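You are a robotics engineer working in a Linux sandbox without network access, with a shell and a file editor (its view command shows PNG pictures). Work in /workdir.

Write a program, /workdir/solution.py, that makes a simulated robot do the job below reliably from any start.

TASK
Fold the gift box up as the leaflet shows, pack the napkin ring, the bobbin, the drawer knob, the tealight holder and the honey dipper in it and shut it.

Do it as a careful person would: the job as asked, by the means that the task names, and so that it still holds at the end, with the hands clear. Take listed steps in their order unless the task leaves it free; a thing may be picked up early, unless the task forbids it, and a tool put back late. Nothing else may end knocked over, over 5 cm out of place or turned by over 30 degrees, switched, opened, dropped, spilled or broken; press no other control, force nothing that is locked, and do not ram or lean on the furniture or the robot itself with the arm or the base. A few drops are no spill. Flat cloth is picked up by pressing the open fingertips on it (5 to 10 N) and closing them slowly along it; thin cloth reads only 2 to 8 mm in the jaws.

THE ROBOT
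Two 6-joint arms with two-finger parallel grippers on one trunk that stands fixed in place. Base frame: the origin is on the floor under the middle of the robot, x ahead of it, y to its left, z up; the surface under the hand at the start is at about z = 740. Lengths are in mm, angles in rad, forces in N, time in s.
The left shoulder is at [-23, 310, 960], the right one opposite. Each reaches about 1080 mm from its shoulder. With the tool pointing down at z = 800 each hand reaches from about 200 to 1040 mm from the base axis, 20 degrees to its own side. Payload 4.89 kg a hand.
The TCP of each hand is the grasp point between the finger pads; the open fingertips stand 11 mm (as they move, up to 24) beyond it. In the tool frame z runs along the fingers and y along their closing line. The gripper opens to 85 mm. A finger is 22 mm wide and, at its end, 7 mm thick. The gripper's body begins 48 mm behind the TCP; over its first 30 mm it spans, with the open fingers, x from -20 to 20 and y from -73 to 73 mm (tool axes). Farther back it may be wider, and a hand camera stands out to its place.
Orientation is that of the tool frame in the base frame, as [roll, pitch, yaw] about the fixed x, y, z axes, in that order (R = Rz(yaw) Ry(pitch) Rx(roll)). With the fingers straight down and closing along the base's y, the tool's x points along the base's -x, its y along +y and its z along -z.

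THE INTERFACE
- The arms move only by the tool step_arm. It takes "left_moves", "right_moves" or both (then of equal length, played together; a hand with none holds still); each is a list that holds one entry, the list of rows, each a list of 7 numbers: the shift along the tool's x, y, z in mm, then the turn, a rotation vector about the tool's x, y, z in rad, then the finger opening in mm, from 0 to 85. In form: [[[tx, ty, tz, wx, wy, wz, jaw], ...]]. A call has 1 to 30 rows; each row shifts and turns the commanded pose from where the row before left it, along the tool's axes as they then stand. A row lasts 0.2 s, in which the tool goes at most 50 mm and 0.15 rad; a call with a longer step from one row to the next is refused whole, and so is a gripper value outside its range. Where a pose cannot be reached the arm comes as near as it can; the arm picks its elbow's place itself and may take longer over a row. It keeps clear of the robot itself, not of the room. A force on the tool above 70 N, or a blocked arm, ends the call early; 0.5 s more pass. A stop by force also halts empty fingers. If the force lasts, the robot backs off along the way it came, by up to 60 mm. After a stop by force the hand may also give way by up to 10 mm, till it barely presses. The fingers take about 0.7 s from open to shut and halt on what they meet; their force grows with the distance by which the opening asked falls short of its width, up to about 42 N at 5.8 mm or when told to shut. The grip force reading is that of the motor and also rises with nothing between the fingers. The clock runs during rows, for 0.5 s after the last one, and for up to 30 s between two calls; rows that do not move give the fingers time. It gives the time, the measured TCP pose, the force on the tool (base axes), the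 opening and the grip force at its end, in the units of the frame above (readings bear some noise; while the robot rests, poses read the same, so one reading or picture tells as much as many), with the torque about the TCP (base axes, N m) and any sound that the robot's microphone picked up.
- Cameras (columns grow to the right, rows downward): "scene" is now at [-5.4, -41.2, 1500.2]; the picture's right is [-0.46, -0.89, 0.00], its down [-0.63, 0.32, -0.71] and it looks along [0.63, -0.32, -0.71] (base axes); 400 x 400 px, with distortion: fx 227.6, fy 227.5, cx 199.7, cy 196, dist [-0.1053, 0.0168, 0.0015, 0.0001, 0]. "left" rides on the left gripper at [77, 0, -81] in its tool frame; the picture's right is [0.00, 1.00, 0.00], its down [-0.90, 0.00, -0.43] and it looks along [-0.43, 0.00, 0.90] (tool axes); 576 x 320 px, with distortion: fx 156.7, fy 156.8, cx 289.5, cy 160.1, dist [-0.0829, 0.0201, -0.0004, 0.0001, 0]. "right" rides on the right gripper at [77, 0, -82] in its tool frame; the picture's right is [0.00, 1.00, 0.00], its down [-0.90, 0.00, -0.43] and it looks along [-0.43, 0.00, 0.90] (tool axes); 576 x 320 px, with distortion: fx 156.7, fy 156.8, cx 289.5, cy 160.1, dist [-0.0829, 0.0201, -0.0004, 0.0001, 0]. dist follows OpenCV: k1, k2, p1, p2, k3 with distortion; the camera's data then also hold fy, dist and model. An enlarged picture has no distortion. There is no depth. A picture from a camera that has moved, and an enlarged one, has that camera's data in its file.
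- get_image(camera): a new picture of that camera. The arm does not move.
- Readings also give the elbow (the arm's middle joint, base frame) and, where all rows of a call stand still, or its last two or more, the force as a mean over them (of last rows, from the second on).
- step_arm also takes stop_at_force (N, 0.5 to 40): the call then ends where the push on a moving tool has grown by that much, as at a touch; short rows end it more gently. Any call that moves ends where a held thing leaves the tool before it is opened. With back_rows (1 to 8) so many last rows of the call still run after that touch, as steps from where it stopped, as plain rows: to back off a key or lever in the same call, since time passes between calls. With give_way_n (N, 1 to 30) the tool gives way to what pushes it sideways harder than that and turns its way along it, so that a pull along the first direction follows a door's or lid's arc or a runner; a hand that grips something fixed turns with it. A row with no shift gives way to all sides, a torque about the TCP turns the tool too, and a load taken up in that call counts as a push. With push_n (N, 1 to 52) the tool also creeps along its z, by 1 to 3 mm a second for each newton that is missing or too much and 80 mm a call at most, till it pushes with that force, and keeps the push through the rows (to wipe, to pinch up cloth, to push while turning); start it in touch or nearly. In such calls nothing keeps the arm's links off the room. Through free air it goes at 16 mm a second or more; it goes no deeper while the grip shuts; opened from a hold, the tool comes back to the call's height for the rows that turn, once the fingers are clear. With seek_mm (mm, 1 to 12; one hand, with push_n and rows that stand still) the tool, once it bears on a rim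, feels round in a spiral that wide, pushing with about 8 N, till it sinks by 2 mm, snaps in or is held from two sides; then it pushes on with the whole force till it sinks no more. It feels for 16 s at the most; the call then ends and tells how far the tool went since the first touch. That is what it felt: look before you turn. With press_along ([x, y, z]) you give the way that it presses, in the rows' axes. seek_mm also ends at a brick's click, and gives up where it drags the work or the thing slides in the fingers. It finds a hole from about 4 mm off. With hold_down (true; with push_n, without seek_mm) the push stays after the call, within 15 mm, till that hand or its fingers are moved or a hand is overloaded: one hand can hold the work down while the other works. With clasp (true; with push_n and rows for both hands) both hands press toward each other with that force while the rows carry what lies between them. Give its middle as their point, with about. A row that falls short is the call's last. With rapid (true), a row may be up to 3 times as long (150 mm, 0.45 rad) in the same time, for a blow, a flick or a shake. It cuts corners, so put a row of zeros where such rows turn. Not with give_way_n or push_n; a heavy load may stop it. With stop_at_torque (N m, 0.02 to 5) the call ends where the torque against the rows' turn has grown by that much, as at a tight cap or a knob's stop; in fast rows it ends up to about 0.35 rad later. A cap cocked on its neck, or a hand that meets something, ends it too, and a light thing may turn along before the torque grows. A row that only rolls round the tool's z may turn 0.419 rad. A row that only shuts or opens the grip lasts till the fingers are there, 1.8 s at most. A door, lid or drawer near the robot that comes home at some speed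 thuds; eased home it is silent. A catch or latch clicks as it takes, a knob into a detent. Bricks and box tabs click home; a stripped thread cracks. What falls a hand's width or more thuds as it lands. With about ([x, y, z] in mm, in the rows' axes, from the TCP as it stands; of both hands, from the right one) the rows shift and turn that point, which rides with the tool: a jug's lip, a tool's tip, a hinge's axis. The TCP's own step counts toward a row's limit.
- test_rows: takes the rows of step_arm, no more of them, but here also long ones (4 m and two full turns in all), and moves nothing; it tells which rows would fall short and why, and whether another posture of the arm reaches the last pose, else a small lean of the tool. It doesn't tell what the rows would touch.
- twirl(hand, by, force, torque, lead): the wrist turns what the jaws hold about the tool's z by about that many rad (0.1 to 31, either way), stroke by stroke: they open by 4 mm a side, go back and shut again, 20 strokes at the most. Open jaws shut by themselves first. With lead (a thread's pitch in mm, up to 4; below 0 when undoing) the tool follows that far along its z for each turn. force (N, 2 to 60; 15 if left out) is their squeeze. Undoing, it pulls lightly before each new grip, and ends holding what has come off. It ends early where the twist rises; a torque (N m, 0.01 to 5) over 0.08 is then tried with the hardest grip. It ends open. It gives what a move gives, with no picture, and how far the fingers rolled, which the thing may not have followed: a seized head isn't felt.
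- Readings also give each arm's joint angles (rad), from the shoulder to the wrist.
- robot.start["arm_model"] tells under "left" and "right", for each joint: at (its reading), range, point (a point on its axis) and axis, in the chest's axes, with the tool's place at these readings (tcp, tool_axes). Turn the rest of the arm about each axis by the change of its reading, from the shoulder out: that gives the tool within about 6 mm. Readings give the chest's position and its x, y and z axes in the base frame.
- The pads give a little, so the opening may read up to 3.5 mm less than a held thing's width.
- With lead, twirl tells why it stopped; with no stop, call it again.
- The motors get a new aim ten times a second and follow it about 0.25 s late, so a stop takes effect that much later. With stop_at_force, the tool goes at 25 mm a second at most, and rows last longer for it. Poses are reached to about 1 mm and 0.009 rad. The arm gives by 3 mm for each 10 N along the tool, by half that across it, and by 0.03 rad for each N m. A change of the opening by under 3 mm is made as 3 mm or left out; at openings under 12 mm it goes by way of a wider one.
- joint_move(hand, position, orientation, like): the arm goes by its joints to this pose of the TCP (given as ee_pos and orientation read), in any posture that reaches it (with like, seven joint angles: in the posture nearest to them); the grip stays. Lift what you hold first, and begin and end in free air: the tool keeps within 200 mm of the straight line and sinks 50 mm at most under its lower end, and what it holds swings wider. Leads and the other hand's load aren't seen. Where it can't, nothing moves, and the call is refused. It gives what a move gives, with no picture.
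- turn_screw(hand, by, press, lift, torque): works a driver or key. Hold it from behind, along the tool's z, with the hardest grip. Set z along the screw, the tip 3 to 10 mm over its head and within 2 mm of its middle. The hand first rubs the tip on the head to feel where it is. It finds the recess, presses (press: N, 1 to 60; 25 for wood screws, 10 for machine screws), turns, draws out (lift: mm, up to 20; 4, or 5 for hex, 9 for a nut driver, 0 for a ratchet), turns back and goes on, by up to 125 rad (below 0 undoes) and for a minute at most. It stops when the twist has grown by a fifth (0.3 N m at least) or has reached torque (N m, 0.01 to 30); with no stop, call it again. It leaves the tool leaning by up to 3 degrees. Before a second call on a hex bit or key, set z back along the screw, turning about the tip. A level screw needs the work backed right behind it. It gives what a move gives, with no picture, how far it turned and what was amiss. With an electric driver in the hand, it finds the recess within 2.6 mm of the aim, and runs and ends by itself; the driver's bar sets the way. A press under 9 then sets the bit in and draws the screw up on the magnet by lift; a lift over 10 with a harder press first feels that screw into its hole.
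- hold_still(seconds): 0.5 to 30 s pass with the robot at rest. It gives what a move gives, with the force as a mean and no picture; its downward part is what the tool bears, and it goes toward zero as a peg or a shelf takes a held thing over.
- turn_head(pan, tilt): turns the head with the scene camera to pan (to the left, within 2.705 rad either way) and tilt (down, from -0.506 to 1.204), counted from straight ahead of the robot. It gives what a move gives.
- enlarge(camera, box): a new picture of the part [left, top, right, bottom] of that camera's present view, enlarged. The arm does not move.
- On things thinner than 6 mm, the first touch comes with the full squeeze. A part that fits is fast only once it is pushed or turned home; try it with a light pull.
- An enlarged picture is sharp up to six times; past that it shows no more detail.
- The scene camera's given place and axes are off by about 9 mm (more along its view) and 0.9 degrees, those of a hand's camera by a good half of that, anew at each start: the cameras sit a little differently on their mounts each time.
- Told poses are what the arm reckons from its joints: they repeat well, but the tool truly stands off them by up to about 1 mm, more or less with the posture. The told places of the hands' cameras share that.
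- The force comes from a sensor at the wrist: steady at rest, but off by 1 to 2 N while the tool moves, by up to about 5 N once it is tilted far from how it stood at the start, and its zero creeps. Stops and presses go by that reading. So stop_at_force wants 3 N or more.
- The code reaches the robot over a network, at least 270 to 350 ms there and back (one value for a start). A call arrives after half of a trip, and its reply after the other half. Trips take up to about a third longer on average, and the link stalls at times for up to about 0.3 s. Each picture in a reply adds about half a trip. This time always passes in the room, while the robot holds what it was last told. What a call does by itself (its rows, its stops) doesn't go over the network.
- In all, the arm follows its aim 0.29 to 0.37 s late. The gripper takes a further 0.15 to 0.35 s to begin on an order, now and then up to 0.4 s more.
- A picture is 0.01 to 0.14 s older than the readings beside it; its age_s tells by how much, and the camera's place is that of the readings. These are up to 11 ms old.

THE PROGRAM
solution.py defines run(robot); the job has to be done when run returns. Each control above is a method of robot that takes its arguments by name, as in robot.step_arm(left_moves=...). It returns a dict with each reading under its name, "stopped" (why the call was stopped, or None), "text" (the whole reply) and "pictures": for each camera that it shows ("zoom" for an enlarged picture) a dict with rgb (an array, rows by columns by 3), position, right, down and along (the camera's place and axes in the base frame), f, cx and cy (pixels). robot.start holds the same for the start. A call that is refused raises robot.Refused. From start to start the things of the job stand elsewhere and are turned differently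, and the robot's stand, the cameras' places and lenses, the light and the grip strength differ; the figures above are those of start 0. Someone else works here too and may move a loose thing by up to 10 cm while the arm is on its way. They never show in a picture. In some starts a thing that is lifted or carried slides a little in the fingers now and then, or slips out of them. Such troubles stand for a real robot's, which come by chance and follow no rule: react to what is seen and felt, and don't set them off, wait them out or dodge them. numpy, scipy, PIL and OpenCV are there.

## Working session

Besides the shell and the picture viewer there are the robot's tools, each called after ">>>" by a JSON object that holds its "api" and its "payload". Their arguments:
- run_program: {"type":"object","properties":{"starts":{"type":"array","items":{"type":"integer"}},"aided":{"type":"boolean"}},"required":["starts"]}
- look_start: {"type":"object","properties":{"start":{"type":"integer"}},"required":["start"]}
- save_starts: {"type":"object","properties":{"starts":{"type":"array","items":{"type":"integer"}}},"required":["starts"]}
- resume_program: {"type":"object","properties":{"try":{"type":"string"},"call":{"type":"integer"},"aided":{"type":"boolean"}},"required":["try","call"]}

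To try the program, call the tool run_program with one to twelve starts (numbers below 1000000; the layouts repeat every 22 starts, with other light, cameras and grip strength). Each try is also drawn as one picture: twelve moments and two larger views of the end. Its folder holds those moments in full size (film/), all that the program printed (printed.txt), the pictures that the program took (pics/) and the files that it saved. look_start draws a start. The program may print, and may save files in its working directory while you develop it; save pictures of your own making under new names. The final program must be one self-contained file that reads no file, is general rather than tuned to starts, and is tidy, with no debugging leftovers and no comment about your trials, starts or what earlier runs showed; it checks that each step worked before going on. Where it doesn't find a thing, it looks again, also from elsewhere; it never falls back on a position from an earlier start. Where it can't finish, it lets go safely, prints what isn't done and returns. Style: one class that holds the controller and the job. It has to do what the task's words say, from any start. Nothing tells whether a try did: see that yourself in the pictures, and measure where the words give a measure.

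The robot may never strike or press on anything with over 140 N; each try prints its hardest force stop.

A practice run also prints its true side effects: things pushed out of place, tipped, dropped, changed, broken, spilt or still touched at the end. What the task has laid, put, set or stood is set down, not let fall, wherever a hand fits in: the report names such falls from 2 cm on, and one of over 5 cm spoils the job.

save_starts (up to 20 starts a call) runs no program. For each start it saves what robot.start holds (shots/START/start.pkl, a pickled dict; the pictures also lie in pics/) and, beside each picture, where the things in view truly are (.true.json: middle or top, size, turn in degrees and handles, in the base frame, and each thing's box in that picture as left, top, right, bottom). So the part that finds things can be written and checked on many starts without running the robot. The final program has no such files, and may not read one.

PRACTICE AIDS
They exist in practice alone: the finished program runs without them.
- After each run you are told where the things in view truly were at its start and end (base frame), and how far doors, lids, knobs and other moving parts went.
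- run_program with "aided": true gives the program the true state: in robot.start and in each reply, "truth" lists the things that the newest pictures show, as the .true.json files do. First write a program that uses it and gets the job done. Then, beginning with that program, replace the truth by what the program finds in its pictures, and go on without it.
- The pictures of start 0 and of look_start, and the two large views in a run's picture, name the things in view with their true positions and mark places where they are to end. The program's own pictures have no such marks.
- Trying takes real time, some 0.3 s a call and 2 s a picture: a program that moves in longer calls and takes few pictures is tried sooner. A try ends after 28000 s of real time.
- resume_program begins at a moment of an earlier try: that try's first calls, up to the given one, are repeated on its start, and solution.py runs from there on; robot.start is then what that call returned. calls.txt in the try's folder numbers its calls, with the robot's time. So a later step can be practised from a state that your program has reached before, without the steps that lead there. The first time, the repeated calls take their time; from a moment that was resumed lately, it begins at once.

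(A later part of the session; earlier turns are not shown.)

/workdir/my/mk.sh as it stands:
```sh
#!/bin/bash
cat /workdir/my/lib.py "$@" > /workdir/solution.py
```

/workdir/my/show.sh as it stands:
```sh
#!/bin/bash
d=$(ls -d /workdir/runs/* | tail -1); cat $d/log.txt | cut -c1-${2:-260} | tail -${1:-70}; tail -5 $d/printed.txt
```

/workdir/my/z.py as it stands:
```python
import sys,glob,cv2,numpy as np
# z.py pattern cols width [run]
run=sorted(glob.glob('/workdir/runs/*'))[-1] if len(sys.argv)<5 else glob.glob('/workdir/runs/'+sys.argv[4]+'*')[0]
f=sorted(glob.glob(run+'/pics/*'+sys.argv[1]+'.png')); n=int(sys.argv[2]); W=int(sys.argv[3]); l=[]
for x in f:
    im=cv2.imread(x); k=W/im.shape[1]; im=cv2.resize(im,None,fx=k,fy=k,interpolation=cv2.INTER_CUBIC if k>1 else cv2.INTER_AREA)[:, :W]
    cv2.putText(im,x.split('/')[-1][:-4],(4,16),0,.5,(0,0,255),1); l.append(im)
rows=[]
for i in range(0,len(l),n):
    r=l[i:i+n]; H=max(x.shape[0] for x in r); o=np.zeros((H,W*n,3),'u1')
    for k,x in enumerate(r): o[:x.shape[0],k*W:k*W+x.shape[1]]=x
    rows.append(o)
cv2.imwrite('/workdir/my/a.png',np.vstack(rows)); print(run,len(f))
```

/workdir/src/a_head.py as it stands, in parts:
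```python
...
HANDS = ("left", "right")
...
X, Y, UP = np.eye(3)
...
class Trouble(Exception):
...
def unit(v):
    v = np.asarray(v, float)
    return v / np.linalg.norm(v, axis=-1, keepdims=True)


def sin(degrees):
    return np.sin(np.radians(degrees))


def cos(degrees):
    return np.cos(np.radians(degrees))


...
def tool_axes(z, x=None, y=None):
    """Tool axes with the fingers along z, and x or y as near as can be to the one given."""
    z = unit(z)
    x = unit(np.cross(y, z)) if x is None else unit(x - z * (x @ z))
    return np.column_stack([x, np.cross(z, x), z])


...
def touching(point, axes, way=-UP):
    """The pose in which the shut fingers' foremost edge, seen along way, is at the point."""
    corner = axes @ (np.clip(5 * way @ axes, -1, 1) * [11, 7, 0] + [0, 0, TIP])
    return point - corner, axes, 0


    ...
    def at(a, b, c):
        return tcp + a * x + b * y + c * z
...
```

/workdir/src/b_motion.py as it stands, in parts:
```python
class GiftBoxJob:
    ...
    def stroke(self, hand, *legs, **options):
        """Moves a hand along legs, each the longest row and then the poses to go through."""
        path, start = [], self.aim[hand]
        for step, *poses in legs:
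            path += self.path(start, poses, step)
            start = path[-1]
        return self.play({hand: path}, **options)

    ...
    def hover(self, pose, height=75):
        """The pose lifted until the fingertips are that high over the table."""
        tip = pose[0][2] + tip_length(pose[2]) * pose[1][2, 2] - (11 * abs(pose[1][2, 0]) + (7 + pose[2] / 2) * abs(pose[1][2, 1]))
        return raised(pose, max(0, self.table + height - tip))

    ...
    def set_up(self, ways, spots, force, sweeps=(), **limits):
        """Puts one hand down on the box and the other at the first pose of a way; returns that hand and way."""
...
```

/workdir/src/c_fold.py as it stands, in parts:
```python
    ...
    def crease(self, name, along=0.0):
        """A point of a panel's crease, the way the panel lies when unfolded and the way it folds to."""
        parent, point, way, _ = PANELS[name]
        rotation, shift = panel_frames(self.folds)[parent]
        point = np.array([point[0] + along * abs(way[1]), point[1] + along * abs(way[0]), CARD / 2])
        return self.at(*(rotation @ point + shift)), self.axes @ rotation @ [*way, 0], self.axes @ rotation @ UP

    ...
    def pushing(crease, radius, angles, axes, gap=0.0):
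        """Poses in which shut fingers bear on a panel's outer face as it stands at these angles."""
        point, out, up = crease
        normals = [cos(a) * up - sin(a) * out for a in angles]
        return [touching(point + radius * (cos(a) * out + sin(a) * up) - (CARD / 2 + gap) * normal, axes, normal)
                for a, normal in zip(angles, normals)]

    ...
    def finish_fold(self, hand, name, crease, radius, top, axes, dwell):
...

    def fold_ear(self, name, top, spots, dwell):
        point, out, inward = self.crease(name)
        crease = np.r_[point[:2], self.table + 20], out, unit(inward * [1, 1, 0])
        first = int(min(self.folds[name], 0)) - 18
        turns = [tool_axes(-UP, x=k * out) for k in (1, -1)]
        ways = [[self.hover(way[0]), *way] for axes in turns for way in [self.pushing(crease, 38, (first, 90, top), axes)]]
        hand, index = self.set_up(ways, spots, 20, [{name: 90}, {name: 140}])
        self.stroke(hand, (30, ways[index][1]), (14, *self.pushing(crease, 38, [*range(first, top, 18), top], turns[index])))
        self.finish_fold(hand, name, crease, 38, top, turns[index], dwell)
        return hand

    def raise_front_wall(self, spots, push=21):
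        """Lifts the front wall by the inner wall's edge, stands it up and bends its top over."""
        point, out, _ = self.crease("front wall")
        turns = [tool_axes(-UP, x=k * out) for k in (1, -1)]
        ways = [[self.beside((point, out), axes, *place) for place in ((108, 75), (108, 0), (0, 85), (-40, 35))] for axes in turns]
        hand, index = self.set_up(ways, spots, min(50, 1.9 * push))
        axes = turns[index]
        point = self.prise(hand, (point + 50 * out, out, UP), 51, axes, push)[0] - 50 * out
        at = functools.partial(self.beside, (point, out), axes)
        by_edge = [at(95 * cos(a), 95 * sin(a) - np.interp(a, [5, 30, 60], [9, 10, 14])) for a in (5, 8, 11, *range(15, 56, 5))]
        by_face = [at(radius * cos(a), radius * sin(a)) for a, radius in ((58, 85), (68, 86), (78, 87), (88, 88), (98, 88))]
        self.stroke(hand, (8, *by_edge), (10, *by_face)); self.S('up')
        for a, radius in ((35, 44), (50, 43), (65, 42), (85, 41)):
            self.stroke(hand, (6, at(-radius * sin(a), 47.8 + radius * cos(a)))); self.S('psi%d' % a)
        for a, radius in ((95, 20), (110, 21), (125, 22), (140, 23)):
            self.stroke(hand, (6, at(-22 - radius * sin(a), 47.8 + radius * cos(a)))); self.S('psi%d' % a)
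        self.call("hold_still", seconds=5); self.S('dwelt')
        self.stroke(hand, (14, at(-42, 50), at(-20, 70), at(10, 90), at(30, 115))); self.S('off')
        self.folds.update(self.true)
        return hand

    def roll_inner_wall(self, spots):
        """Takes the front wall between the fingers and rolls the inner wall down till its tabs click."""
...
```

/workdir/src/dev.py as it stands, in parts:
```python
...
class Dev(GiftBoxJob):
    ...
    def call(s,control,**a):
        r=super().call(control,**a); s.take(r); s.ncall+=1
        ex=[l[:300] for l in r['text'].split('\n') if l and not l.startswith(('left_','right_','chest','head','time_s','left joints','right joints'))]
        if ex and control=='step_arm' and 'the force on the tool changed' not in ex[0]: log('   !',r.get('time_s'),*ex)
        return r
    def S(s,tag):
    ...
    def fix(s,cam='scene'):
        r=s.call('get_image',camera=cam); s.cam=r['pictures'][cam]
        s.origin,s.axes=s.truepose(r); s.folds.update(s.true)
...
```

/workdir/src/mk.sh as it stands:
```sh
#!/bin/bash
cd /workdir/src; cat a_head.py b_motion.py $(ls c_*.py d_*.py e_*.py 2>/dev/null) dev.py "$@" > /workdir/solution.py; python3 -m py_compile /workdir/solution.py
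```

View /workdir/start0/pics/000_scene.png

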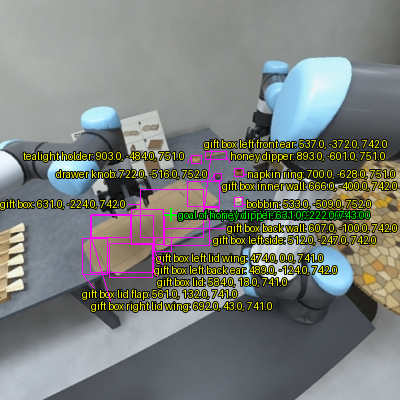

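```bash
cd /workdir; python3 my/z.py zoom 3 500 003; cp my/a.png my/b.png; cat runs/041_start15/log.txt | cut -c1-250; cat runs/041_start15/printed.txt | tail -30; cat shots/15/*scene.true.json | head -c 6000
```

```text
/workdir/runs/003_start5 6
start    #1 141.9 hold20 R [ 135.8 -101.9   98.9] F [ 0.8  0.5 -0.4] j0/21 box [ 0.4 -0.3] -3.0 0 RFE=-45 LS=96 RS=96 LBE=-44 RBE=-45 LFE=-44
down     #2 143.8 hold21 R [ 135.3 -102.7   43.1] F [0.8 0.1 0. ] j0/21 box [ 0.4 -0.3] -3.0 0 RFE=-45 LS=96 RS=96 LBE=-44 RBE=-45 LFE=-44
a-40     #3 145.2 hold21 R [ 126.2 -115.4   43.7] F [0.8 1.3 0. ] j0/21 box [ 0.4 -0.3] -3.0 0 RFE=-38 LS=96 RS=96 LBE=-44 RBE=-45 LFE=-44
-37.6 96.3
a-20     #4 146.6 hold21 R [ 115.4 -122.    43.7] F [ 1.3  0.6 -0.3] j0/21 box [ 0.4 -0.3] -3.0 0 RFE=-14 LS=96 RS=96 LBE=-44 RBE=-45 LFE=-44
-14.4 96.3
a-8      #5 147.9 hold21 R [ 107.8 -128.2   43.5] F [0.8 1.1 0. ] j0/21 box [ 0.4 -0.3] -3.0 0 LS=96 RS=96 LBE=-44 RBE=-45 LFE=-44
-1.0 96.3
a0       #6 149.3 hold20 R [ 102.5 -136.3   43.1] F [1.3 0.4 0.3] j0/20 box [ 0.4 -0.3] -3.0 0 RFE=9 LS=96 RS=96 LBE=-44 RBE=-45 LFE=-44
9.4 96.3
a6       #7 150.5 hold21 R [  98.6 -141.8   43.5] F [0.9 1.3 0.1] j0/21 box [ 0.4 -0.3] -3.0 0 RFE=14 LS=96 RS=96 LBE=-44 RBE=-45 LFE=-44
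14.1 96.3
a12      #8 151.8 hold20 R [  95.2 -146.5   44. ] F [3.  1.  0.5] j0/21 box [ 0.4 -0.3] -3.0 0 RFE=16 LS=96 RS=96 LBE=-44 RBE=-45 LFE=-44
16.3 96.4
a20      #9 152.9 hold22 R [  91.9 -146.7   44. ] F [ 8.1 -1.7  0.9] j0/21 box [ 0.4 -0.3] -3.0 0 RFE=16 LS=96 RS=103 LBE=-44 FW=-2 RBE=-45 LFE=-44
16.4 103.1cat: 'shots/15/*scene.true.json': No such file or directory
```

View /workdir/my/b.png

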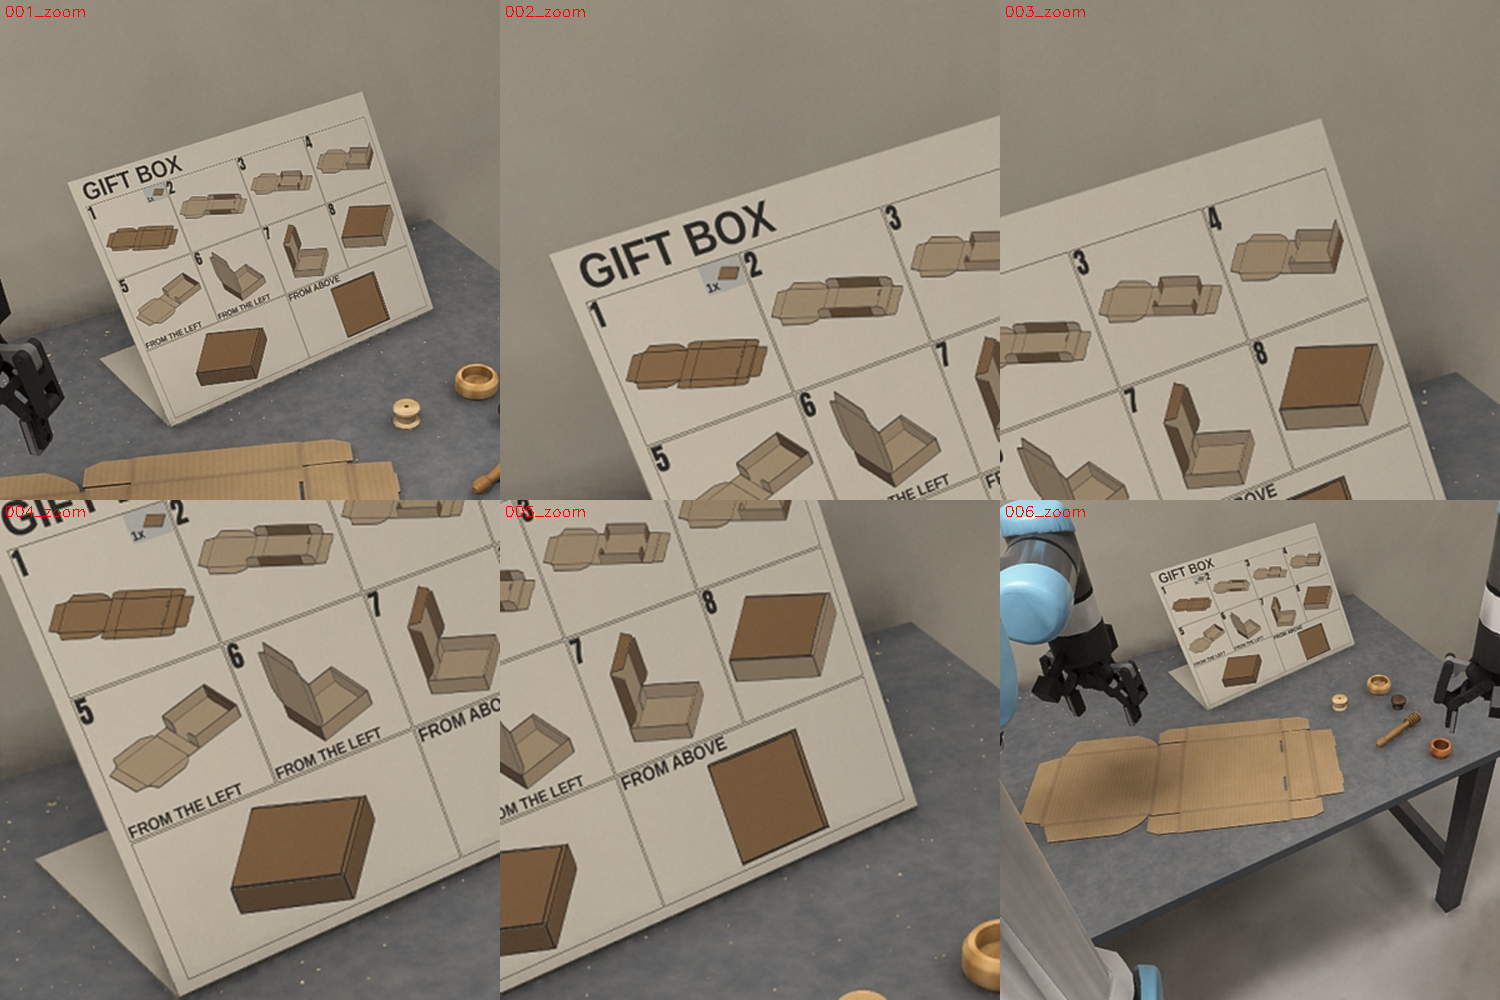

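View /workdir/runs/041_start15/pics/075_zoom.png

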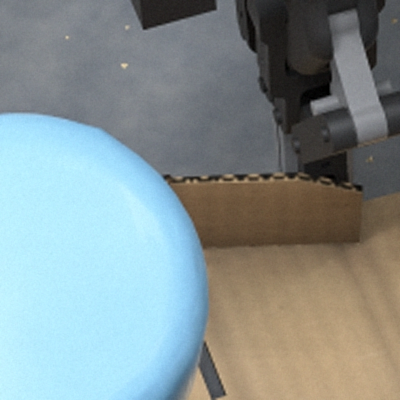

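```bash
cd /workdir/src; python3 - <<'E'
s=open('c_fold.py').read()
a=s.index("    def fold_ear(self"); b=s.index("    def raise_front_wall")
s=s[:a]+'''    def fold_ear(self, name, top, spots, dwell):
        """Leans the side out so that its ear swings clear of the card below, creases the ear and sets it square."""
        point, out, inward = self.crease(name)
        inward = unit(inward * [1, 1, 0])
        corner = self.at(*np.sign((point - self.origin) @ self.axes) * [96.5, 98, 0])
        low, high = (corner + 9 * UP, out, inward), (corner + 28 * UP, out, inward)
        first = int(min(self.folds[name], 0)) - 20
        turns = [tool_axes(-UP, x=k * inward) for k in (1, -1)]
        ways = [[self.hover(way[0]), *way] for axes in turns
                for way in [[touching(corner - 70 * out + 22 * inward + 30 * UP, axes, -inward),
                             *self.pushing(low, 42, (first, 90, 130, top), axes)]]]
        hand, index = self.set_up(ways, spots, 30, [{name: 90}, {name: 140}])
        axes, inside, outside = turns[index], *ways[index][1:3]
        self.stroke(hand, (30, inside), (7, (inside[0] - 26 * inward, axes, 0))); self.S('leant')
        self.stroke(hand, (20, inside), (45, self.hover(inside), self.hover(outside)), (35, outside)); self.S('down')
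        for A in ([-20, 0, 15], [30, 45, 60], [75, 90, 105], [120, 135, 150], [top]):
            self.stroke(hand, (12, *self.pushing(low, 42, A, axes))); self.S('e%d' % A[-1])
        self.finish_fold(hand, name, low, 42, top, axes, dwell)
        return hand

'''+s[b:]
open('c_fold.py','w').write(s)
E
cat > x11.py <<'E'
def run(robot):
    s=Dev(robot); s.edge=(X,410.); s.fix(); s.holder='right'; s.spot=s.at(0,-80,3)
    for k in HANDS: s.aim[k]=(*s.aim[k][:2],0)
    back=[(x,y,3) for x in (-20,0,20) for y in (0,30,60)]
    s.fold_ear('right front ear',172,back,3); s.fold_ear('left front ear',172,back,3); s.fix()
E
./mk.sh x11.py; sed -n 36,48p ../runs/038_start15/calls.txt | cut -c1-150
```

```text
36 100.9 s step_arm
37 126.8 s hold_still
38 129.5 s step_arm
39 129.9 s get_image
40 133.6 s step_arm
41 135.9 s step_arm
42 138.6 s step_arm
43 140.3 s step_arm
44 141.9 s step_arm
45 146.7 s step_arm
46 149.6 s hold_still
47 152.5 s step_arm
48 156.1 s step_arm
```

>>> {"api": "resume_program", "payload": {"try": "038_start15", "call": 39, "aided": true}}

```text
start 15: the program ran to its end; ended at 193 s after 28 calls; force stops 0; side effects: gift box is still touched; picture: runs/042_start15/film.png
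truly, at the start (base frame, mm): gift box middle [572.0, -210.0, 741.0], turned 2.0 degrees; napkin ring middle [588.0, -507.0, 751.0], turned -19.0 degrees; gift box inside top [572.0, -208.0, 743.0], turned 2.0 degrees; bobbin middle [582.0, -606.0, 752.0], turned -6.0 degrees; drawer knob middle [480.0, -468.0, 752.0], turned -158.0 degrees; tealight holder middle [787.0, -406.0, 751.0], turned -83.0 degrees; honey dipper middle [879.0, -550.0, 751.0], turned -16.0 degrees; gift box left front ear middle [457.0, -342.0, 741.0], turned to -0.0 degrees (shut 90.0, open 0.0); gift box back wall middle [567.0, -84.0, 741.0], turned to -0.0 degrees (shut 90.0, open 0.0); gift box lid middle [563.0, 36.0, 741.0], turned to 0.0 degrees (shut 90.0, open 0.0); gift box inner wall middle [579.0, -390.0, 741.0], turned to 0.0 degrees (shut 90.0, open 0.0); gift box left lid wing middle [452.0, 35.0, 741.0], turned to 0.0 degrees (shut 90.0, open 0.0); gift box left back ear middle [447.0, -90.0, 741.0], turned to 0.0 degrees (shut 90.0, open 0.0); gift box right lid wing middle [673.0, 44.0, 741.0], turned to 0.0 degrees (shut 90.0, open 0.0); gift box right back ear middle [688.0, -80.0, 741.0], turned to 0.0 degrees (shut 90.0, open 0.0); gift box wall top middle [578.0, -363.0, 741.0], turned to 0.0 degrees (shut 90.0, open 0.0)
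truly, at the end (base frame, mm): gift box middle [525.0, -45.0, 741.0], turned 2.0 degrees; napkin ring middle [588.0, -507.0, 751.0], turned -19.0 degrees; gift box inside top [525.0, -43.0, 743.0], turned 2.0 degrees; bobbin middle [582.0, -606.0, 752.0], turned -6.0 degrees; drawer knob middle [480.0, -468.0, 752.0], turned -158.0 degrees; tealight holder middle [787.0, -406.0, 751.0], turned -83.0 degrees; honey dipper middle [879.0, -550.0, 751.0], turned -16.0 degrees; gift box left side middle [422.0, -48.0, 765.0], turned to 74.1 degrees (shut 90.0, open 0.0); gift box back wall middle [520.0, 81.0, 742.0], turned to 0.1 degrees (shut 90.0, open 0.0); gift box left front ear middle [453.0, -141.0, 772.0], turned to 100.0 degrees (shut 90.0, open 0.0); gift box right side middle [620.0, -41.0, 766.0], turned to 94.2 degrees (shut 90.0, open 0.0); gift box left back ear middle [400.0, 69.0, 759.0], turned to -43.7 degrees (shut 90.0, open 0.0); gift box wall top middle [530.0, -198.0, 742.0], turned to 0.0 degrees (shut 90.0, open 0.0); gift box front wall middle [529.0, -170.0, 742.0], turned to 0.0 degrees (shut 90.0, open 0.0); gift box inner wall middle [531.0, -225.0, 742.0], turned to -0.0 degrees (shut 90.0, open 0.0); gift box right back ear middle [634.0, 77.0, 767.0], turned to -45.1 degrees (shut 90.0, open 0.0)
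truly, parts that move: gift box left front ear turns from 90 (shut) to 0 (open) degrees: -0 at the start, -76.6 to 172 on the way, 100 at the end; gift box back wall turns from 90 (shut) to 0 (open) degrees: -0 at the start, -0 to 0.1 on the way, 0.1 at the end; gift box lid turns from 90 (shut) to 0 (open) degrees: 0 at the start, 0 to 0 on the way, -0 at the end; gift box inner wall turns from 90 (shut) to 0 (open) degrees: 0 at the start, 0 to 0 on the way, -0 at the end; gift box left lid wing turns from 90 (shut) to 0 (open) degrees: 0 at the start, 0 to 0 on the way, 0 at the end; gift box left back ear turns from 90 (shut) to 0 (open) degrees: 0 at the start, -76.6 to 0 on the way, -43.7 at the end; gift box right lid wing turns from 90 (shut) to 0 (open) degrees: 0 at the start, 0 to 0 on the way, 0 at the end; gift box right back ear turns from 90 (shut) to 0 (open) degrees: 0 at the start, -78.9 to 0 on the way, -45.1 at the end
```

```bash
cd /workdir; my/show.sh
```

```text
plan right 0 spot [20. 60.  3.] az 140 tilt 35 room 24 cpu 2.17
   travel right left 6.7s [-0.  -0.4 -0.2] [ 0.5 -0.1 -0. ]
leant    #6 142.9 hold29 R [ 88.1 -28.2  53.5] F [-4.6 -0.4  0.8] j0/16 box [ 0.4 -0.8] -3.0 0 LS=96 RFE=-45 LFE=-44 RS=83 LBE=-44 RBE=-45
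down     #7 145.6 hold30 R [ 146.1 -107.4   33.1] F [-0.1  0.1 -0.1] j0/21 box [ 0.4 -0.8] -3.0 0 LS=96 RFE=-45 LFE=-44 RS=83 LBE=-44 RBE=-45
e15      #8 147.9 hold30 R [  98.  -146.    32.9] F [1.3 0.8 0.1] j0/21 box [ 0.4 -0.8] -3.0 0 LS=96 RFE=16 LFE=-44 RS=90 LBE=-44 RBE=-45
e60      #9 150.4 hold30 R [  72.4 -127.6   32.7] F [-0.1 -0.9  0.9] j0/21 box [ 0.4 -0.8] -3.0 0 LS=96 RFE=66 LFE=-44 RS=92 LBE=-44 RBE=-45
e105     #10 152.5 hold32 R [  48.  -103.8   33. ] F [  9.5 -27.6   3. ] j0/21 box [-3.   9.1] -4.0 0 LS=96 RFE=94 LFE=-44 RS=94 LBE=-44 RBE=-45
e150     #11 154.1 hold28 R [ 64.3 -77.1  33.7] F [  0.3 -25.9   5.1] j0/21 box [ 4.2 28.4] 3.0 0 LS=96 RFE=94 LFE=-44 RS=94 LBE=-44 RBE=-45
e172     #12 155.5 hold29 R [ 77.2 -67.8  32.6] F [ -4.1 -21.8   3.6] j0/21 box [ 9.  32.6] 7.0 0 LS=96 RFE=94 LFE=-44 RS=94 LBE=-44 RBE=-45
top      #12 155.5 hold29 R [ 77.2 -67.8  32.6] F [ -4.1 -21.8   3.6] j0/21 box [ 9.  32.6] 7.0 0 LS=96 RFE=94 LFE=-44 RS=94 LBE=-44 RBE=-45
dwelt    #13 159.3 hold29 R [ 77.6 -67.6  32.7] F [ -2.6 -20.7   3. ] j0/21 box [ 9.  32.6] 7.0 0 LS=96 RFE=94 LFE=-44 RS=94 LBE=-44 RBE=-45
back     #14 162.2 hold28 R [  69.1 -119.2  113.3] F [0.9 0.6 0.2] j0/21 box [ 9.1 31.6] 7.0 0 LS=96 RFE=94 LFE=-44 RS=94 LBE=-44 RBE=-45
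plan right 1 spot [-20.  60.   3.] az 80 tilt 45 room 30 cpu 2.10
   travel right left 5.5s [ 0.6 -0.3 -0.8] [ 0.2 -0.  -0.3]
leant    #19 173.2 hold30 R [-82.7 -29.1  71.7] F [ 8.2 -7.4 46.3] j0/16 box [ 7.1 31.6] 6.0 0 LS=76 RFE=94 LFE=-37 RS=94 LBE=-44 RBE=-45
down     #20 175.8 hold31 R [-146.  -109.6   32.8] F [0.7 0.9 0.9] j0/21 box [ 7.1 31.6] 6.0 0 LS=96 RFE=94 LFE=-36 RS=94 LBE=-44 RBE=-45
e15      #21 178.2 hold31 R [ -97.8 -146.6   32.1] F [-0.   0.6  0.2] j0/21 box [ 7.1 30.6] 6.0 0 LS=96 RFE=94 LFE=-24 RS=94 LBE=-44 RBE=-45
e60      #22 180.7 hold29 R [ -71.8 -128.5   33.2] F [ 0.1 -0.1  0.2] j0/21 box [ 6.9 35.6] 3.0 0 LS=90 RFE=94 LFE=17 RS=94 LBE=-44 RBE=-45
e105     #23 182.6 hold29 R [-44.8 -96.1  32.9] F [-0.2 -0.3 -0.2] j0/21 box [ 7.9 35.6] 3.0 0 LS=92 RFE=94 LFE=70 RS=94 LBE=-44 RBE=-45
e150     #24 184.2 hold29 R [-62.6 -70.4  33.6] F [ 1.6 -0.3  0.7] j0/21 box [ 7.9 35.6] 3.0 0 LS=86 RFE=94 LFE=137 RS=94 LBE=-44 RBE=-45
e172     #25 185.5 hold29 R [-75.6 -63.8  34.2] F [ 8.7 -3.3  2.4] j0/16 box [ 6.9 34.6] 2.0 0 LS=50 RFE=94 LFE=172 RS=94 LBE=-44 RBE=-45
top      #25 185.5 hold29 R [-75.6 -63.8  34.2] F [ 8.7 -3.3  2.4] j0/16 box [ 6.9 34.6] 2.0 0 LS=50 RFE=94 LFE=172 RS=94 LBE=-44 RBE=-45
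dwelt    #26 189.3 hold29 R [-76.  -63.7  34.1] F [ 7.8 -3.8  2.5] j0/16 box [ 6.9 34.6] 2.0 0 LS=50 RFE=94 LFE=172 RS=94 LBE=-44 RBE=-45
back     #27 192.3 hold29 R [ -68.3 -120.6  114.3] F [ 0.7  0.8 -0.2] j0/21 box [ 6.9 34.6] 2.0 0 LS=74 RFE=94 LFE=100 RS=94 LBE=-44 RBE=-45
```

```bash
cd /workdir/src; python3 - <<'E'
s=open('c_fold.py').read()
a=s.index("    def fold_ear(self"); b=s.index("    def raise_front_wall")
s=s[:a]+'''    def fold_ear(self, name, top, spots, dwell):
        """Leans the side out so that its ear swings clear of the card below, creases the ear and sets it square."""
        point, out, inward = self.crease(name)
        inward = unit(inward * [1, 1, 0])
        corner = self.at(*np.sign((point - self.origin) @ self.axes) * [96.5, 98, 0])
        first = int(min(self.folds[name], 0)) - 20

        def swung(way, angle):
            normal = cos(angle) * inward - sin(angle) * out
            lean, high = np.interp(angle, [0, 100, 150], [12, 20, 0]), np.interp(angle, [0, 120], [8, 18])
            axes = tool_axes(sin(lean) * normal - cos(lean) * UP, x=way * inward)
            return self.pushing((corner + high * UP, out, inward), 42, [angle], axes)[0]
        ways = []
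        for way in (1, -1):
            inside = touching(corner - 70 * out + 22 * inward + 30 * UP, tool_axes(-UP, x=way * inward), -inward)
            ways.append([self.hover(inside), inside, *[swung(way, a) for a in (first, 45, 90, 130, top)]])
        hand, index = self.set_up(ways, spots, 25, [{name: 90}, {name: 140}])
        way, inside, outside = (1, -1)[index], *ways[index][1:3]
        self.stroke(hand, (30, inside), (7, (inside[0] - 26 * inward, *inside[1:]))); self.S('leant')
        self.stroke(hand, (20, inside), (45, self.hover(inside), self.hover(outside)), (35, outside)); self.S('down')
        for A in ([-20, 0, 15], [30, 45, 60], [75, 90, 105], [120, 135, 150], [top]):
            self.stroke(hand, (12, *[swung(way, a) for a in A])); self.S('e%d' % A[-1])
        if dwell:
            self.call("hold_still", seconds=dwell)
        back = [swung(way, a) for a in (140, 115, 90, 65)]
        self.stroke(hand, (20, *back), (40, self.hover(back[-1]))); self.S('back')
        self.folds.update(self.true)
        return hand

'''+s[b:]
open('c_fold.py','w').write(s)
E
cat > x11.py <<'E'
def run(robot):
    s=Dev(robot); s.edge=(X,410.); s.fix(); s.holder='right'; s.spot=s.at(0,-80,3)
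    for k in HANDS: s.aim[k]=(*s.aim[k][:2],0)
    back=[(x,y,3) for x in (-20,0,20) for y in (0,30,60)]
    s.fold_ear('right front ear',165,back,0); s.fix(); s.fold_ear('left front ear',170,back,0); s.fix()
E
./mk.sh x11.py
```

```text
(no output)
```

>>> {"api": "resume_program", "payload": {"try": "038_start15", "call": 39, "aided": true}}

```text
start 15: the program ran to its end; ended at 187 s after 27 calls; force stops 0; side effects: gift box is still touched; picture: runs/043_start15/film.png
truly, at the start (base frame, mm): gift box middle [572.0, -210.0, 741.0], turned 2.0 degrees; napkin ring middle [588.0, -507.0, 751.0], turned -19.0 degrees; gift box inside top [572.0, -208.0, 743.0], turned 2.0 degrees; bobbin middle [582.0, -606.0, 752.0], turned -6.0 degrees; drawer knob middle [480.0, -468.0, 752.0], turned -158.0 degrees; tealight holder middle [787.0, -406.0, 751.0], turned -83.0 degrees; honey dipper middle [879.0, -550.0, 751.0], turned -16.0 degrees; gift box left front ear middle [457.0, -342.0, 741.0], turned to -0.0 degrees (shut 90.0, open 0.0); gift box back wall middle [567.0, -84.0, 741.0], turned to -0.0 degrees (shut 90.0, open 0.0); gift box lid middle [563.0, 36.0, 741.0], turned to 0.0 degrees (shut 90.0, open 0.0); gift box inner wall middle [579.0, -390.0, 741.0], turned to 0.0 degrees (shut 90.0, open 0.0); gift box left lid wing middle [452.0, 35.0, 741.0], turned to 0.0 degrees (shut 90.0, open 0.0); gift box left back ear middle [447.0, -90.0, 741.0], turned to 0.0 degrees (shut 90.0, open 0.0); gift box right lid wing middle [673.0, 44.0, 741.0], turned to 0.0 degrees (shut 90.0, open 0.0); gift box right back ear middle [688.0, -80.0, 741.0], turned to 0.0 degrees (shut 90.0, open 0.0); gift box wall top middle [578.0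, -363.0, 741.0], turned to 0.0 degrees (shut 90.0, open 0.0)
truly, at the end (base frame, mm): gift box middle [518.0, -80.0, 741.0], turned -3.0 degrees; napkin ring middle [588.0, -507.0, 751.0], turned -19.0 degrees; gift box inside top [518.0, -78.0, 743.0], turned -3.0 degrees; bobbin middle [582.0, -606.0, 752.0], turned -6.0 degrees; drawer knob middle [480.0, -468.0, 752.0], turned -158.0 degrees; tealight holder middle [787.0, -406.0, 751.0], turned -83.0 degrees; honey dipper middle [879.0, -550.0, 751.0], turned -16.0 degrees; gift box back wall middle [524.0, 46.0, 741.0], turned to 0.0 degrees (shut 90.0, open 0.0); gift box left front ear middle [443.0, -176.0, 768.0], turned to 86.4 degrees (shut 90.0, open 0.0); gift box left side middle [419.0, -75.0, 766.0], turned to 84.0 degrees (shut 90.0, open 0.0); gift box left back ear middle [406.0, 44.0, 763.0], turned to -43.8 degrees (shut 90.0, open 0.0); gift box front wall middle [512.0, -205.0, 742.0], turned to 0.1 degrees (shut 90.0, open 0.0); gift box wall top middle [511.0, -233.0, 742.0], turned to -0.0 degrees (shut 90.0, open 0.0); gift box inner wall middle [509.0, -260.0, 742.0], turned to -0.0 degrees (shut 90.0, open 0.0); gift box right side middle [617.0, -85.0, 766.0], turned to 84.6 degrees (shut 90.0, open 0.0); gift box right back ear middle [641.0, 32.0, 764.0], turned to -45.3 degrees (shut 90.0, open 0.0)
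truly, parts that move: gift box left front ear turns from 90 (shut) to 0 (open) degrees: -0 at the start, -43.8 to 167 on the way, 86.4 at the end; gift box back wall turns from 90 (shut) to 0 (open) degrees: -0 at the start, -0 to -0 on the way, 0 at the end; gift box lid turns from 90 (shut) to 0 (open) degrees: 0 at the start, 0 to 0 on the way, -0 at the end; gift box inner wall turns from 90 (shut) to 0 (open) degrees: 0 at the start, 0 to 0 on the way, -0 at the end; gift box left lid wing turns from 90 (shut) to 0 (open) degrees: 0 at the start, 0 to 0 on the way, 0 at the end; gift box left back ear turns from 90 (shut) to 0 (open) degrees: 0 at the start, -43.8 to 0 on the way, -43.8 at the end; gift box right lid wing turns from 90 (shut) to 0 (open) degrees: 0 at the start, 0 to 0 on the way, 0 at the end; gift box right back ear turns from 90 (shut) to 0 (open) degrees: 0 at the start, -45.3 to 0 on the way, -45.3 at the end
```

```bash
cd /workdir; my/show.sh
```

```text
plan right 0 spot [20. 60.  3.] az 140 tilt 35 room 24 cpu 2.03
   travel right left 6.6s [ 0.2  0.3 -0.6] [1.2 0.2 0.2]
leant    #6 142.8 hold25 R [ 88.5 -27.5  53.7] F [-4.  -0.3  0.2] j0/16 box [ 0.4 -0.8] -3.0 0 LS=96 RFE=-45 LFE=-44 RS=83 LBE=-44 RBE=-45
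down     #7 145.6 hold26 R [ 148.2 -102.7   29.2] F [-0.2  0.2  0.7] j0/21 box [ 0.4 -0.8] -3.0 0 LS=96 RFE=-45 LFE=-44 RS=83 LBE=-44 RBE=-45
e15      #8 147.9 hold26 R [ 103.1 -146.9   30.6] F [0.9 0.7 0.7] j0/22 box [ 0.4 -0.8] -3.0 0 LS=96 RFE=17 LFE=-44 RS=83 LBE=-44 RBE=-45
e60      #9 149.5 hold25 R [  75.5 -132.4   32.8] F [ 1.7 -1.   0.3] j0/21 box [ 0.4 -0.8] -3.0 0 LS=96 RFE=63 LFE=-44 RS=84 LBE=-44 RBE=-45
e105     #10 152.4 hold25 R [  43.6 -101.6   36.2] F [0.4 0.4 0.1] j0/21 box [ 0.4 -0.8] -3.0 0 LS=96 RFE=107 LFE=-44 RS=85 LBE=-44 RBE=-45
e150     #11 154.5 hold25 R [ 63.3 -69.2  41.5] F [-0.4 -0.4  0.1] j0/20 box [ 0.4 -0.8] -3.0 0 LS=96 RFE=147 LFE=-44 RS=85 LBE=-44 RBE=-45
e165     #12 155.7 hold26 R [ 73.5 -64.3  41. ] F [-0.6 -0.4 -1.2] j0/20 box [ 0.4 -0.8] -3.0 0 LS=96 RFE=162 LFE=-44 RS=85 LBE=-44 RBE=-45
back     #13 158.5 hold25 R [  73.2 -129.5  100.7] F [-0.2  0.6  0.3] j0/21 box [ 1.4 -0.7] -3.0 0 LS=96 RFE=84 LFE=-44 RS=85 LBE=-44 RBE=-45
plan right 1 spot [-20.  60.   3.] az 80 tilt 45 room 30 cpu 2.51
   travel right left 6.6s [ 0.3  0.8 -0.4] [ 0.1 -0.3  0.2]
leant    #19 170.5 hold25 R [-89.3 -28.2  53.3] F [1.2 0.6 1. ] j0/16 box [ 0.4 -0.3] -3.0 0 LS=80 RFE=84 LFE=-44 RS=85 LBE=-44 RBE=-45
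down     #20 173.3 hold26 R [-147.7 -105.4   28.6] F [0.2 0.8 0. ] j0/21 box [ 0.4 -0.3] -3.0 0 LS=80 RFE=84 LFE=-44 RS=85 LBE=-44 RBE=-45
e15      #21 175.7 hold26 R [-102.2 -147.7   29.9] F [0.9 1.  0.3] j0/21 box [ 0.4 -0.3] -3.0 0 LS=80 RFE=84 LFE=17 RS=85 LBE=-44 RBE=-45
e60      #22 177.4 hold25 R [ -74.  -133.3   32.3] F [ 0.9  0.  -1.6] j0/21 box [ 0.4 -0.3] -3.0 0 LS=83 RFE=84 LFE=62 RS=85 LBE=-44 RBE=-45
e105     #23 179.3 hold25 R [ -42.6 -102.4   36.4] F [ 0.8 -0.2 -0.4] j0/21 box [ 0.4 -0.3] -3.0 0 LS=84 RFE=84 LFE=105 RS=85 LBE=-44 RBE=-45
e150     #24 181.7 hold25 R [-62.4 -69.4  41.9] F [ 0.6  0.9 -0.2] j0/21 box [ 0.4 -0.3] -3.0 0 LS=84 RFE=84 LFE=147 RS=85 LBE=-44 RBE=-45
e170     #25 183.0 hold25 R [-75.9 -63.1  41.7] F [ 1.3 -0.3 -0.5] j0/21 box [ 0.4 -0.3] -3.0 0 LS=84 RFE=84 LFE=167 RS=85 LBE=-44 RBE=-45
back     #26 185.9 hold24 R [ -72.7 -129.6  101.3] F [ 1.2  0.8 -0.6] j0/21 box [ 0.4 -0.3] -3.0 0 LS=84 RFE=84 LFE=86 RS=85 LBE=-44 RBE=-45
```

```bash
cd /workdir/src; python3 - <<'E'
s=open('c_fold.py').read()
s=s.replace('''        for A in ([-20, 0, 15], [30, 45, 60], [75, 90, 105], [120, 135, 150], [top]):
            self.stroke(hand, (12, *[swung(way, a) for a in A])); self.S('e%d' % A[-1])
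''','''        self.stroke(hand, (14, *[swung(way, a) for a in (*range(first + 15, top, 18), top)])); self.S('top')
''')
s=s.replace('''        self.stroke(hand, (20, *back), (40, self.hover(back[-1]))); self.S('back')
        self.folds.update(self.true)
        return hand

    def raise_front''','''        self.stroke(hand, (20, *back), (40, self.hover(back[-1]))); self.S('back')
        away = touching(corner - 28 * out - 20 * inward + 34 * UP, inside[1], inward)
        self.stroke(hand, (45, self.hover(away)), (35, away), (7, (away[0] + 20.5 * inward, *away[1:]))); self.S('in')
        self.stroke(hand, (20, away), (45, self.hover(away))); self.S('off')
        self.folds.update(self.true)
        return hand

    def raise_front''')
open('c_fold.py','w').write(s)
E
cat > x11.py <<'E'
def run(robot):
    s=Dev(robot); s.edge=(X,410.); s.fix(); s.holder='right'; s.spot=s.at(0,-80,3)
    for k in HANDS: s.aim[k]=(*s.aim[k][:2],0)
    back=[(x,y,3) for x in (-20,0,20) for y in (0,30,60)]
    s.fold_ear('right front ear',172,back,2); s.fix(); s.fold_ear('left front ear',172,back,2); s.fix()
    back=[(x,y,3) for x in (-20,0,20) for y in (20,50,80)]
    s.raise_front_wall(back)
    s.roll_inner_wall(back)
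E
./mk.sh x11.py
```

```text
(no output)
```

>>> {"api": "resume_program", "payload": {"try": "038_start15", "call": 39, "aided": true}}

```text
start 15: the program ran to its end; ended at 267 s after 59 calls; force stops 0; side effects: gift box is still touched; picture: runs/044_start15/film.png
truly, at the start (base frame, mm): gift box middle [572.0, -210.0, 741.0], turned 2.0 degrees; napkin ring middle [588.0, -507.0, 751.0], turned -19.0 degrees; gift box inside top [572.0, -208.0, 743.0], turned 2.0 degrees; bobbin middle [582.0, -606.0, 752.0], turned -6.0 degrees; drawer knob middle [480.0, -468.0, 752.0], turned -158.0 degrees; tealight holder middle [787.0, -406.0, 751.0], turned -83.0 degrees; honey dipper middle [879.0, -550.0, 751.0], turned -16.0 degrees; gift box left front ear middle [457.0, -342.0, 741.0], turned to -0.0 degrees (shut 90.0, open 0.0); gift box back wall middle [567.0, -84.0, 741.0], turned to -0.0 degrees (shut 90.0, open 0.0); gift box lid middle [563.0, 36.0, 741.0], turned to 0.0 degrees (shut 90.0, open 0.0); gift box inner wall middle [579.0, -390.0, 741.0], turned to 0.0 degrees (shut 90.0, open 0.0); gift box left lid wing middle [452.0, 35.0, 741.0], turned to 0.0 degrees (shut 90.0, open 0.0); gift box left back ear middle [447.0, -90.0, 741.0], turned to 0.0 degrees (shut 90.0, open 0.0); gift box right lid wing middle [673.0, 44.0, 741.0], turned to 0.0 degrees (shut 90.0, open 0.0); gift box right back ear middle [688.0, -80.0, 741.0], turned to 0.0 degrees (shut 90.0, open 0.0); gift box wall top middle [578.0, -363.0, 741.0], turned to 0.0 degrees (shut 90.0, open 0.0)
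truly, at the end (base frame, mm): gift box middle [520.0, -80.0, 741.0], turned -3.0 degrees; napkin ring middle [588.0, -507.0, 751.0], turned -19.0 degrees; gift box inside top [520.0, -78.0, 743.0], turned -3.0 degrees; bobbin middle [582.0, -606.0, 752.0], turned -6.0 degrees; drawer knob middle [480.0, -468.0, 752.0], turned -158.0 degrees; honey dipper middle [879.0, -550.0, 751.0], turned -16.0 degrees; gift box inner wall middle [514.0, -187.0, 794.0], turned to 50.7 degrees (shut 90.0, open 0.0); gift box back wall middle [527.0, 45.0, 741.0], turned to 0.0 degrees (shut 90.0, open 0.0); gift box wall top middle [513.0, -210.0, 783.0], turned to 57.0 degrees (shut 90.0, open 0.0); gift box front wall middle [513.0, -196.0, 761.0], turned to 51.9 degrees (shut 90.0, open 0.0); gift box left side middle [424.0, -75.0, 766.0], turned to 91.4 degrees (shut 90.0, open 0.0); gift box left back ear middle [412.0, 44.0, 766.0], turned to -43.8 degrees (shut 90.0, open 0.0); gift box left front ear middle [448.0, -175.0, 765.0], turned to 89.3 degrees (shut 90.0, open 0.0); gift box right side middle [616.0, -86.0, 766.0], turned to 91.4 degrees (shut 90.0, open 0.0); gift box right back ear middle [642.0, 30.0, 766.0], turned to -45.2 degrees (shut 90.0, open 0.0); gift box lid middle [534.0, 166.0, 741.0], turned to -0.0 degrees (shut 90.0, open 0.0)
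truly, parts that move: gift box left front ear turns from 90 (shut) to 0 (open) degrees: -0 at the start, -43.8 to 169.8 on the way, 89.3 at the end; gift box back wall turns from 90 (shut) to 0 (open) degrees: -0 at the start, -0 to -0 on the way, 0 at the end; gift box lid turns from 90 (shut) to 0 (open) degrees: 0 at the start, 0 to 0 on the way, -0 at the end; gift box inner wall turns from 90 (shut) to 0 (open) degrees: 0 at the start, 0 to 90.3 on the way, 50.7 at the end; gift box left lid wing turns from 90 (shut) to 0 (open) degrees: 0 at the start, 0 to 0 on the way, 0 at the end; gift box left back ear turns from 90 (shut) to 0 (open) degrees: 0 at the start, -43.8 to 0 on the way, -43.8 at the end; gift box right lid wing turns from 90 (shut) to 0 (open) degrees: 0 at the start, 0 to 0 on the way, 0 at the end; gift box right back ear turns from 90 (shut) to 0 (open) degrees: 0 at the start, -45.3 to 0 on the way, -45.2 at the end
```

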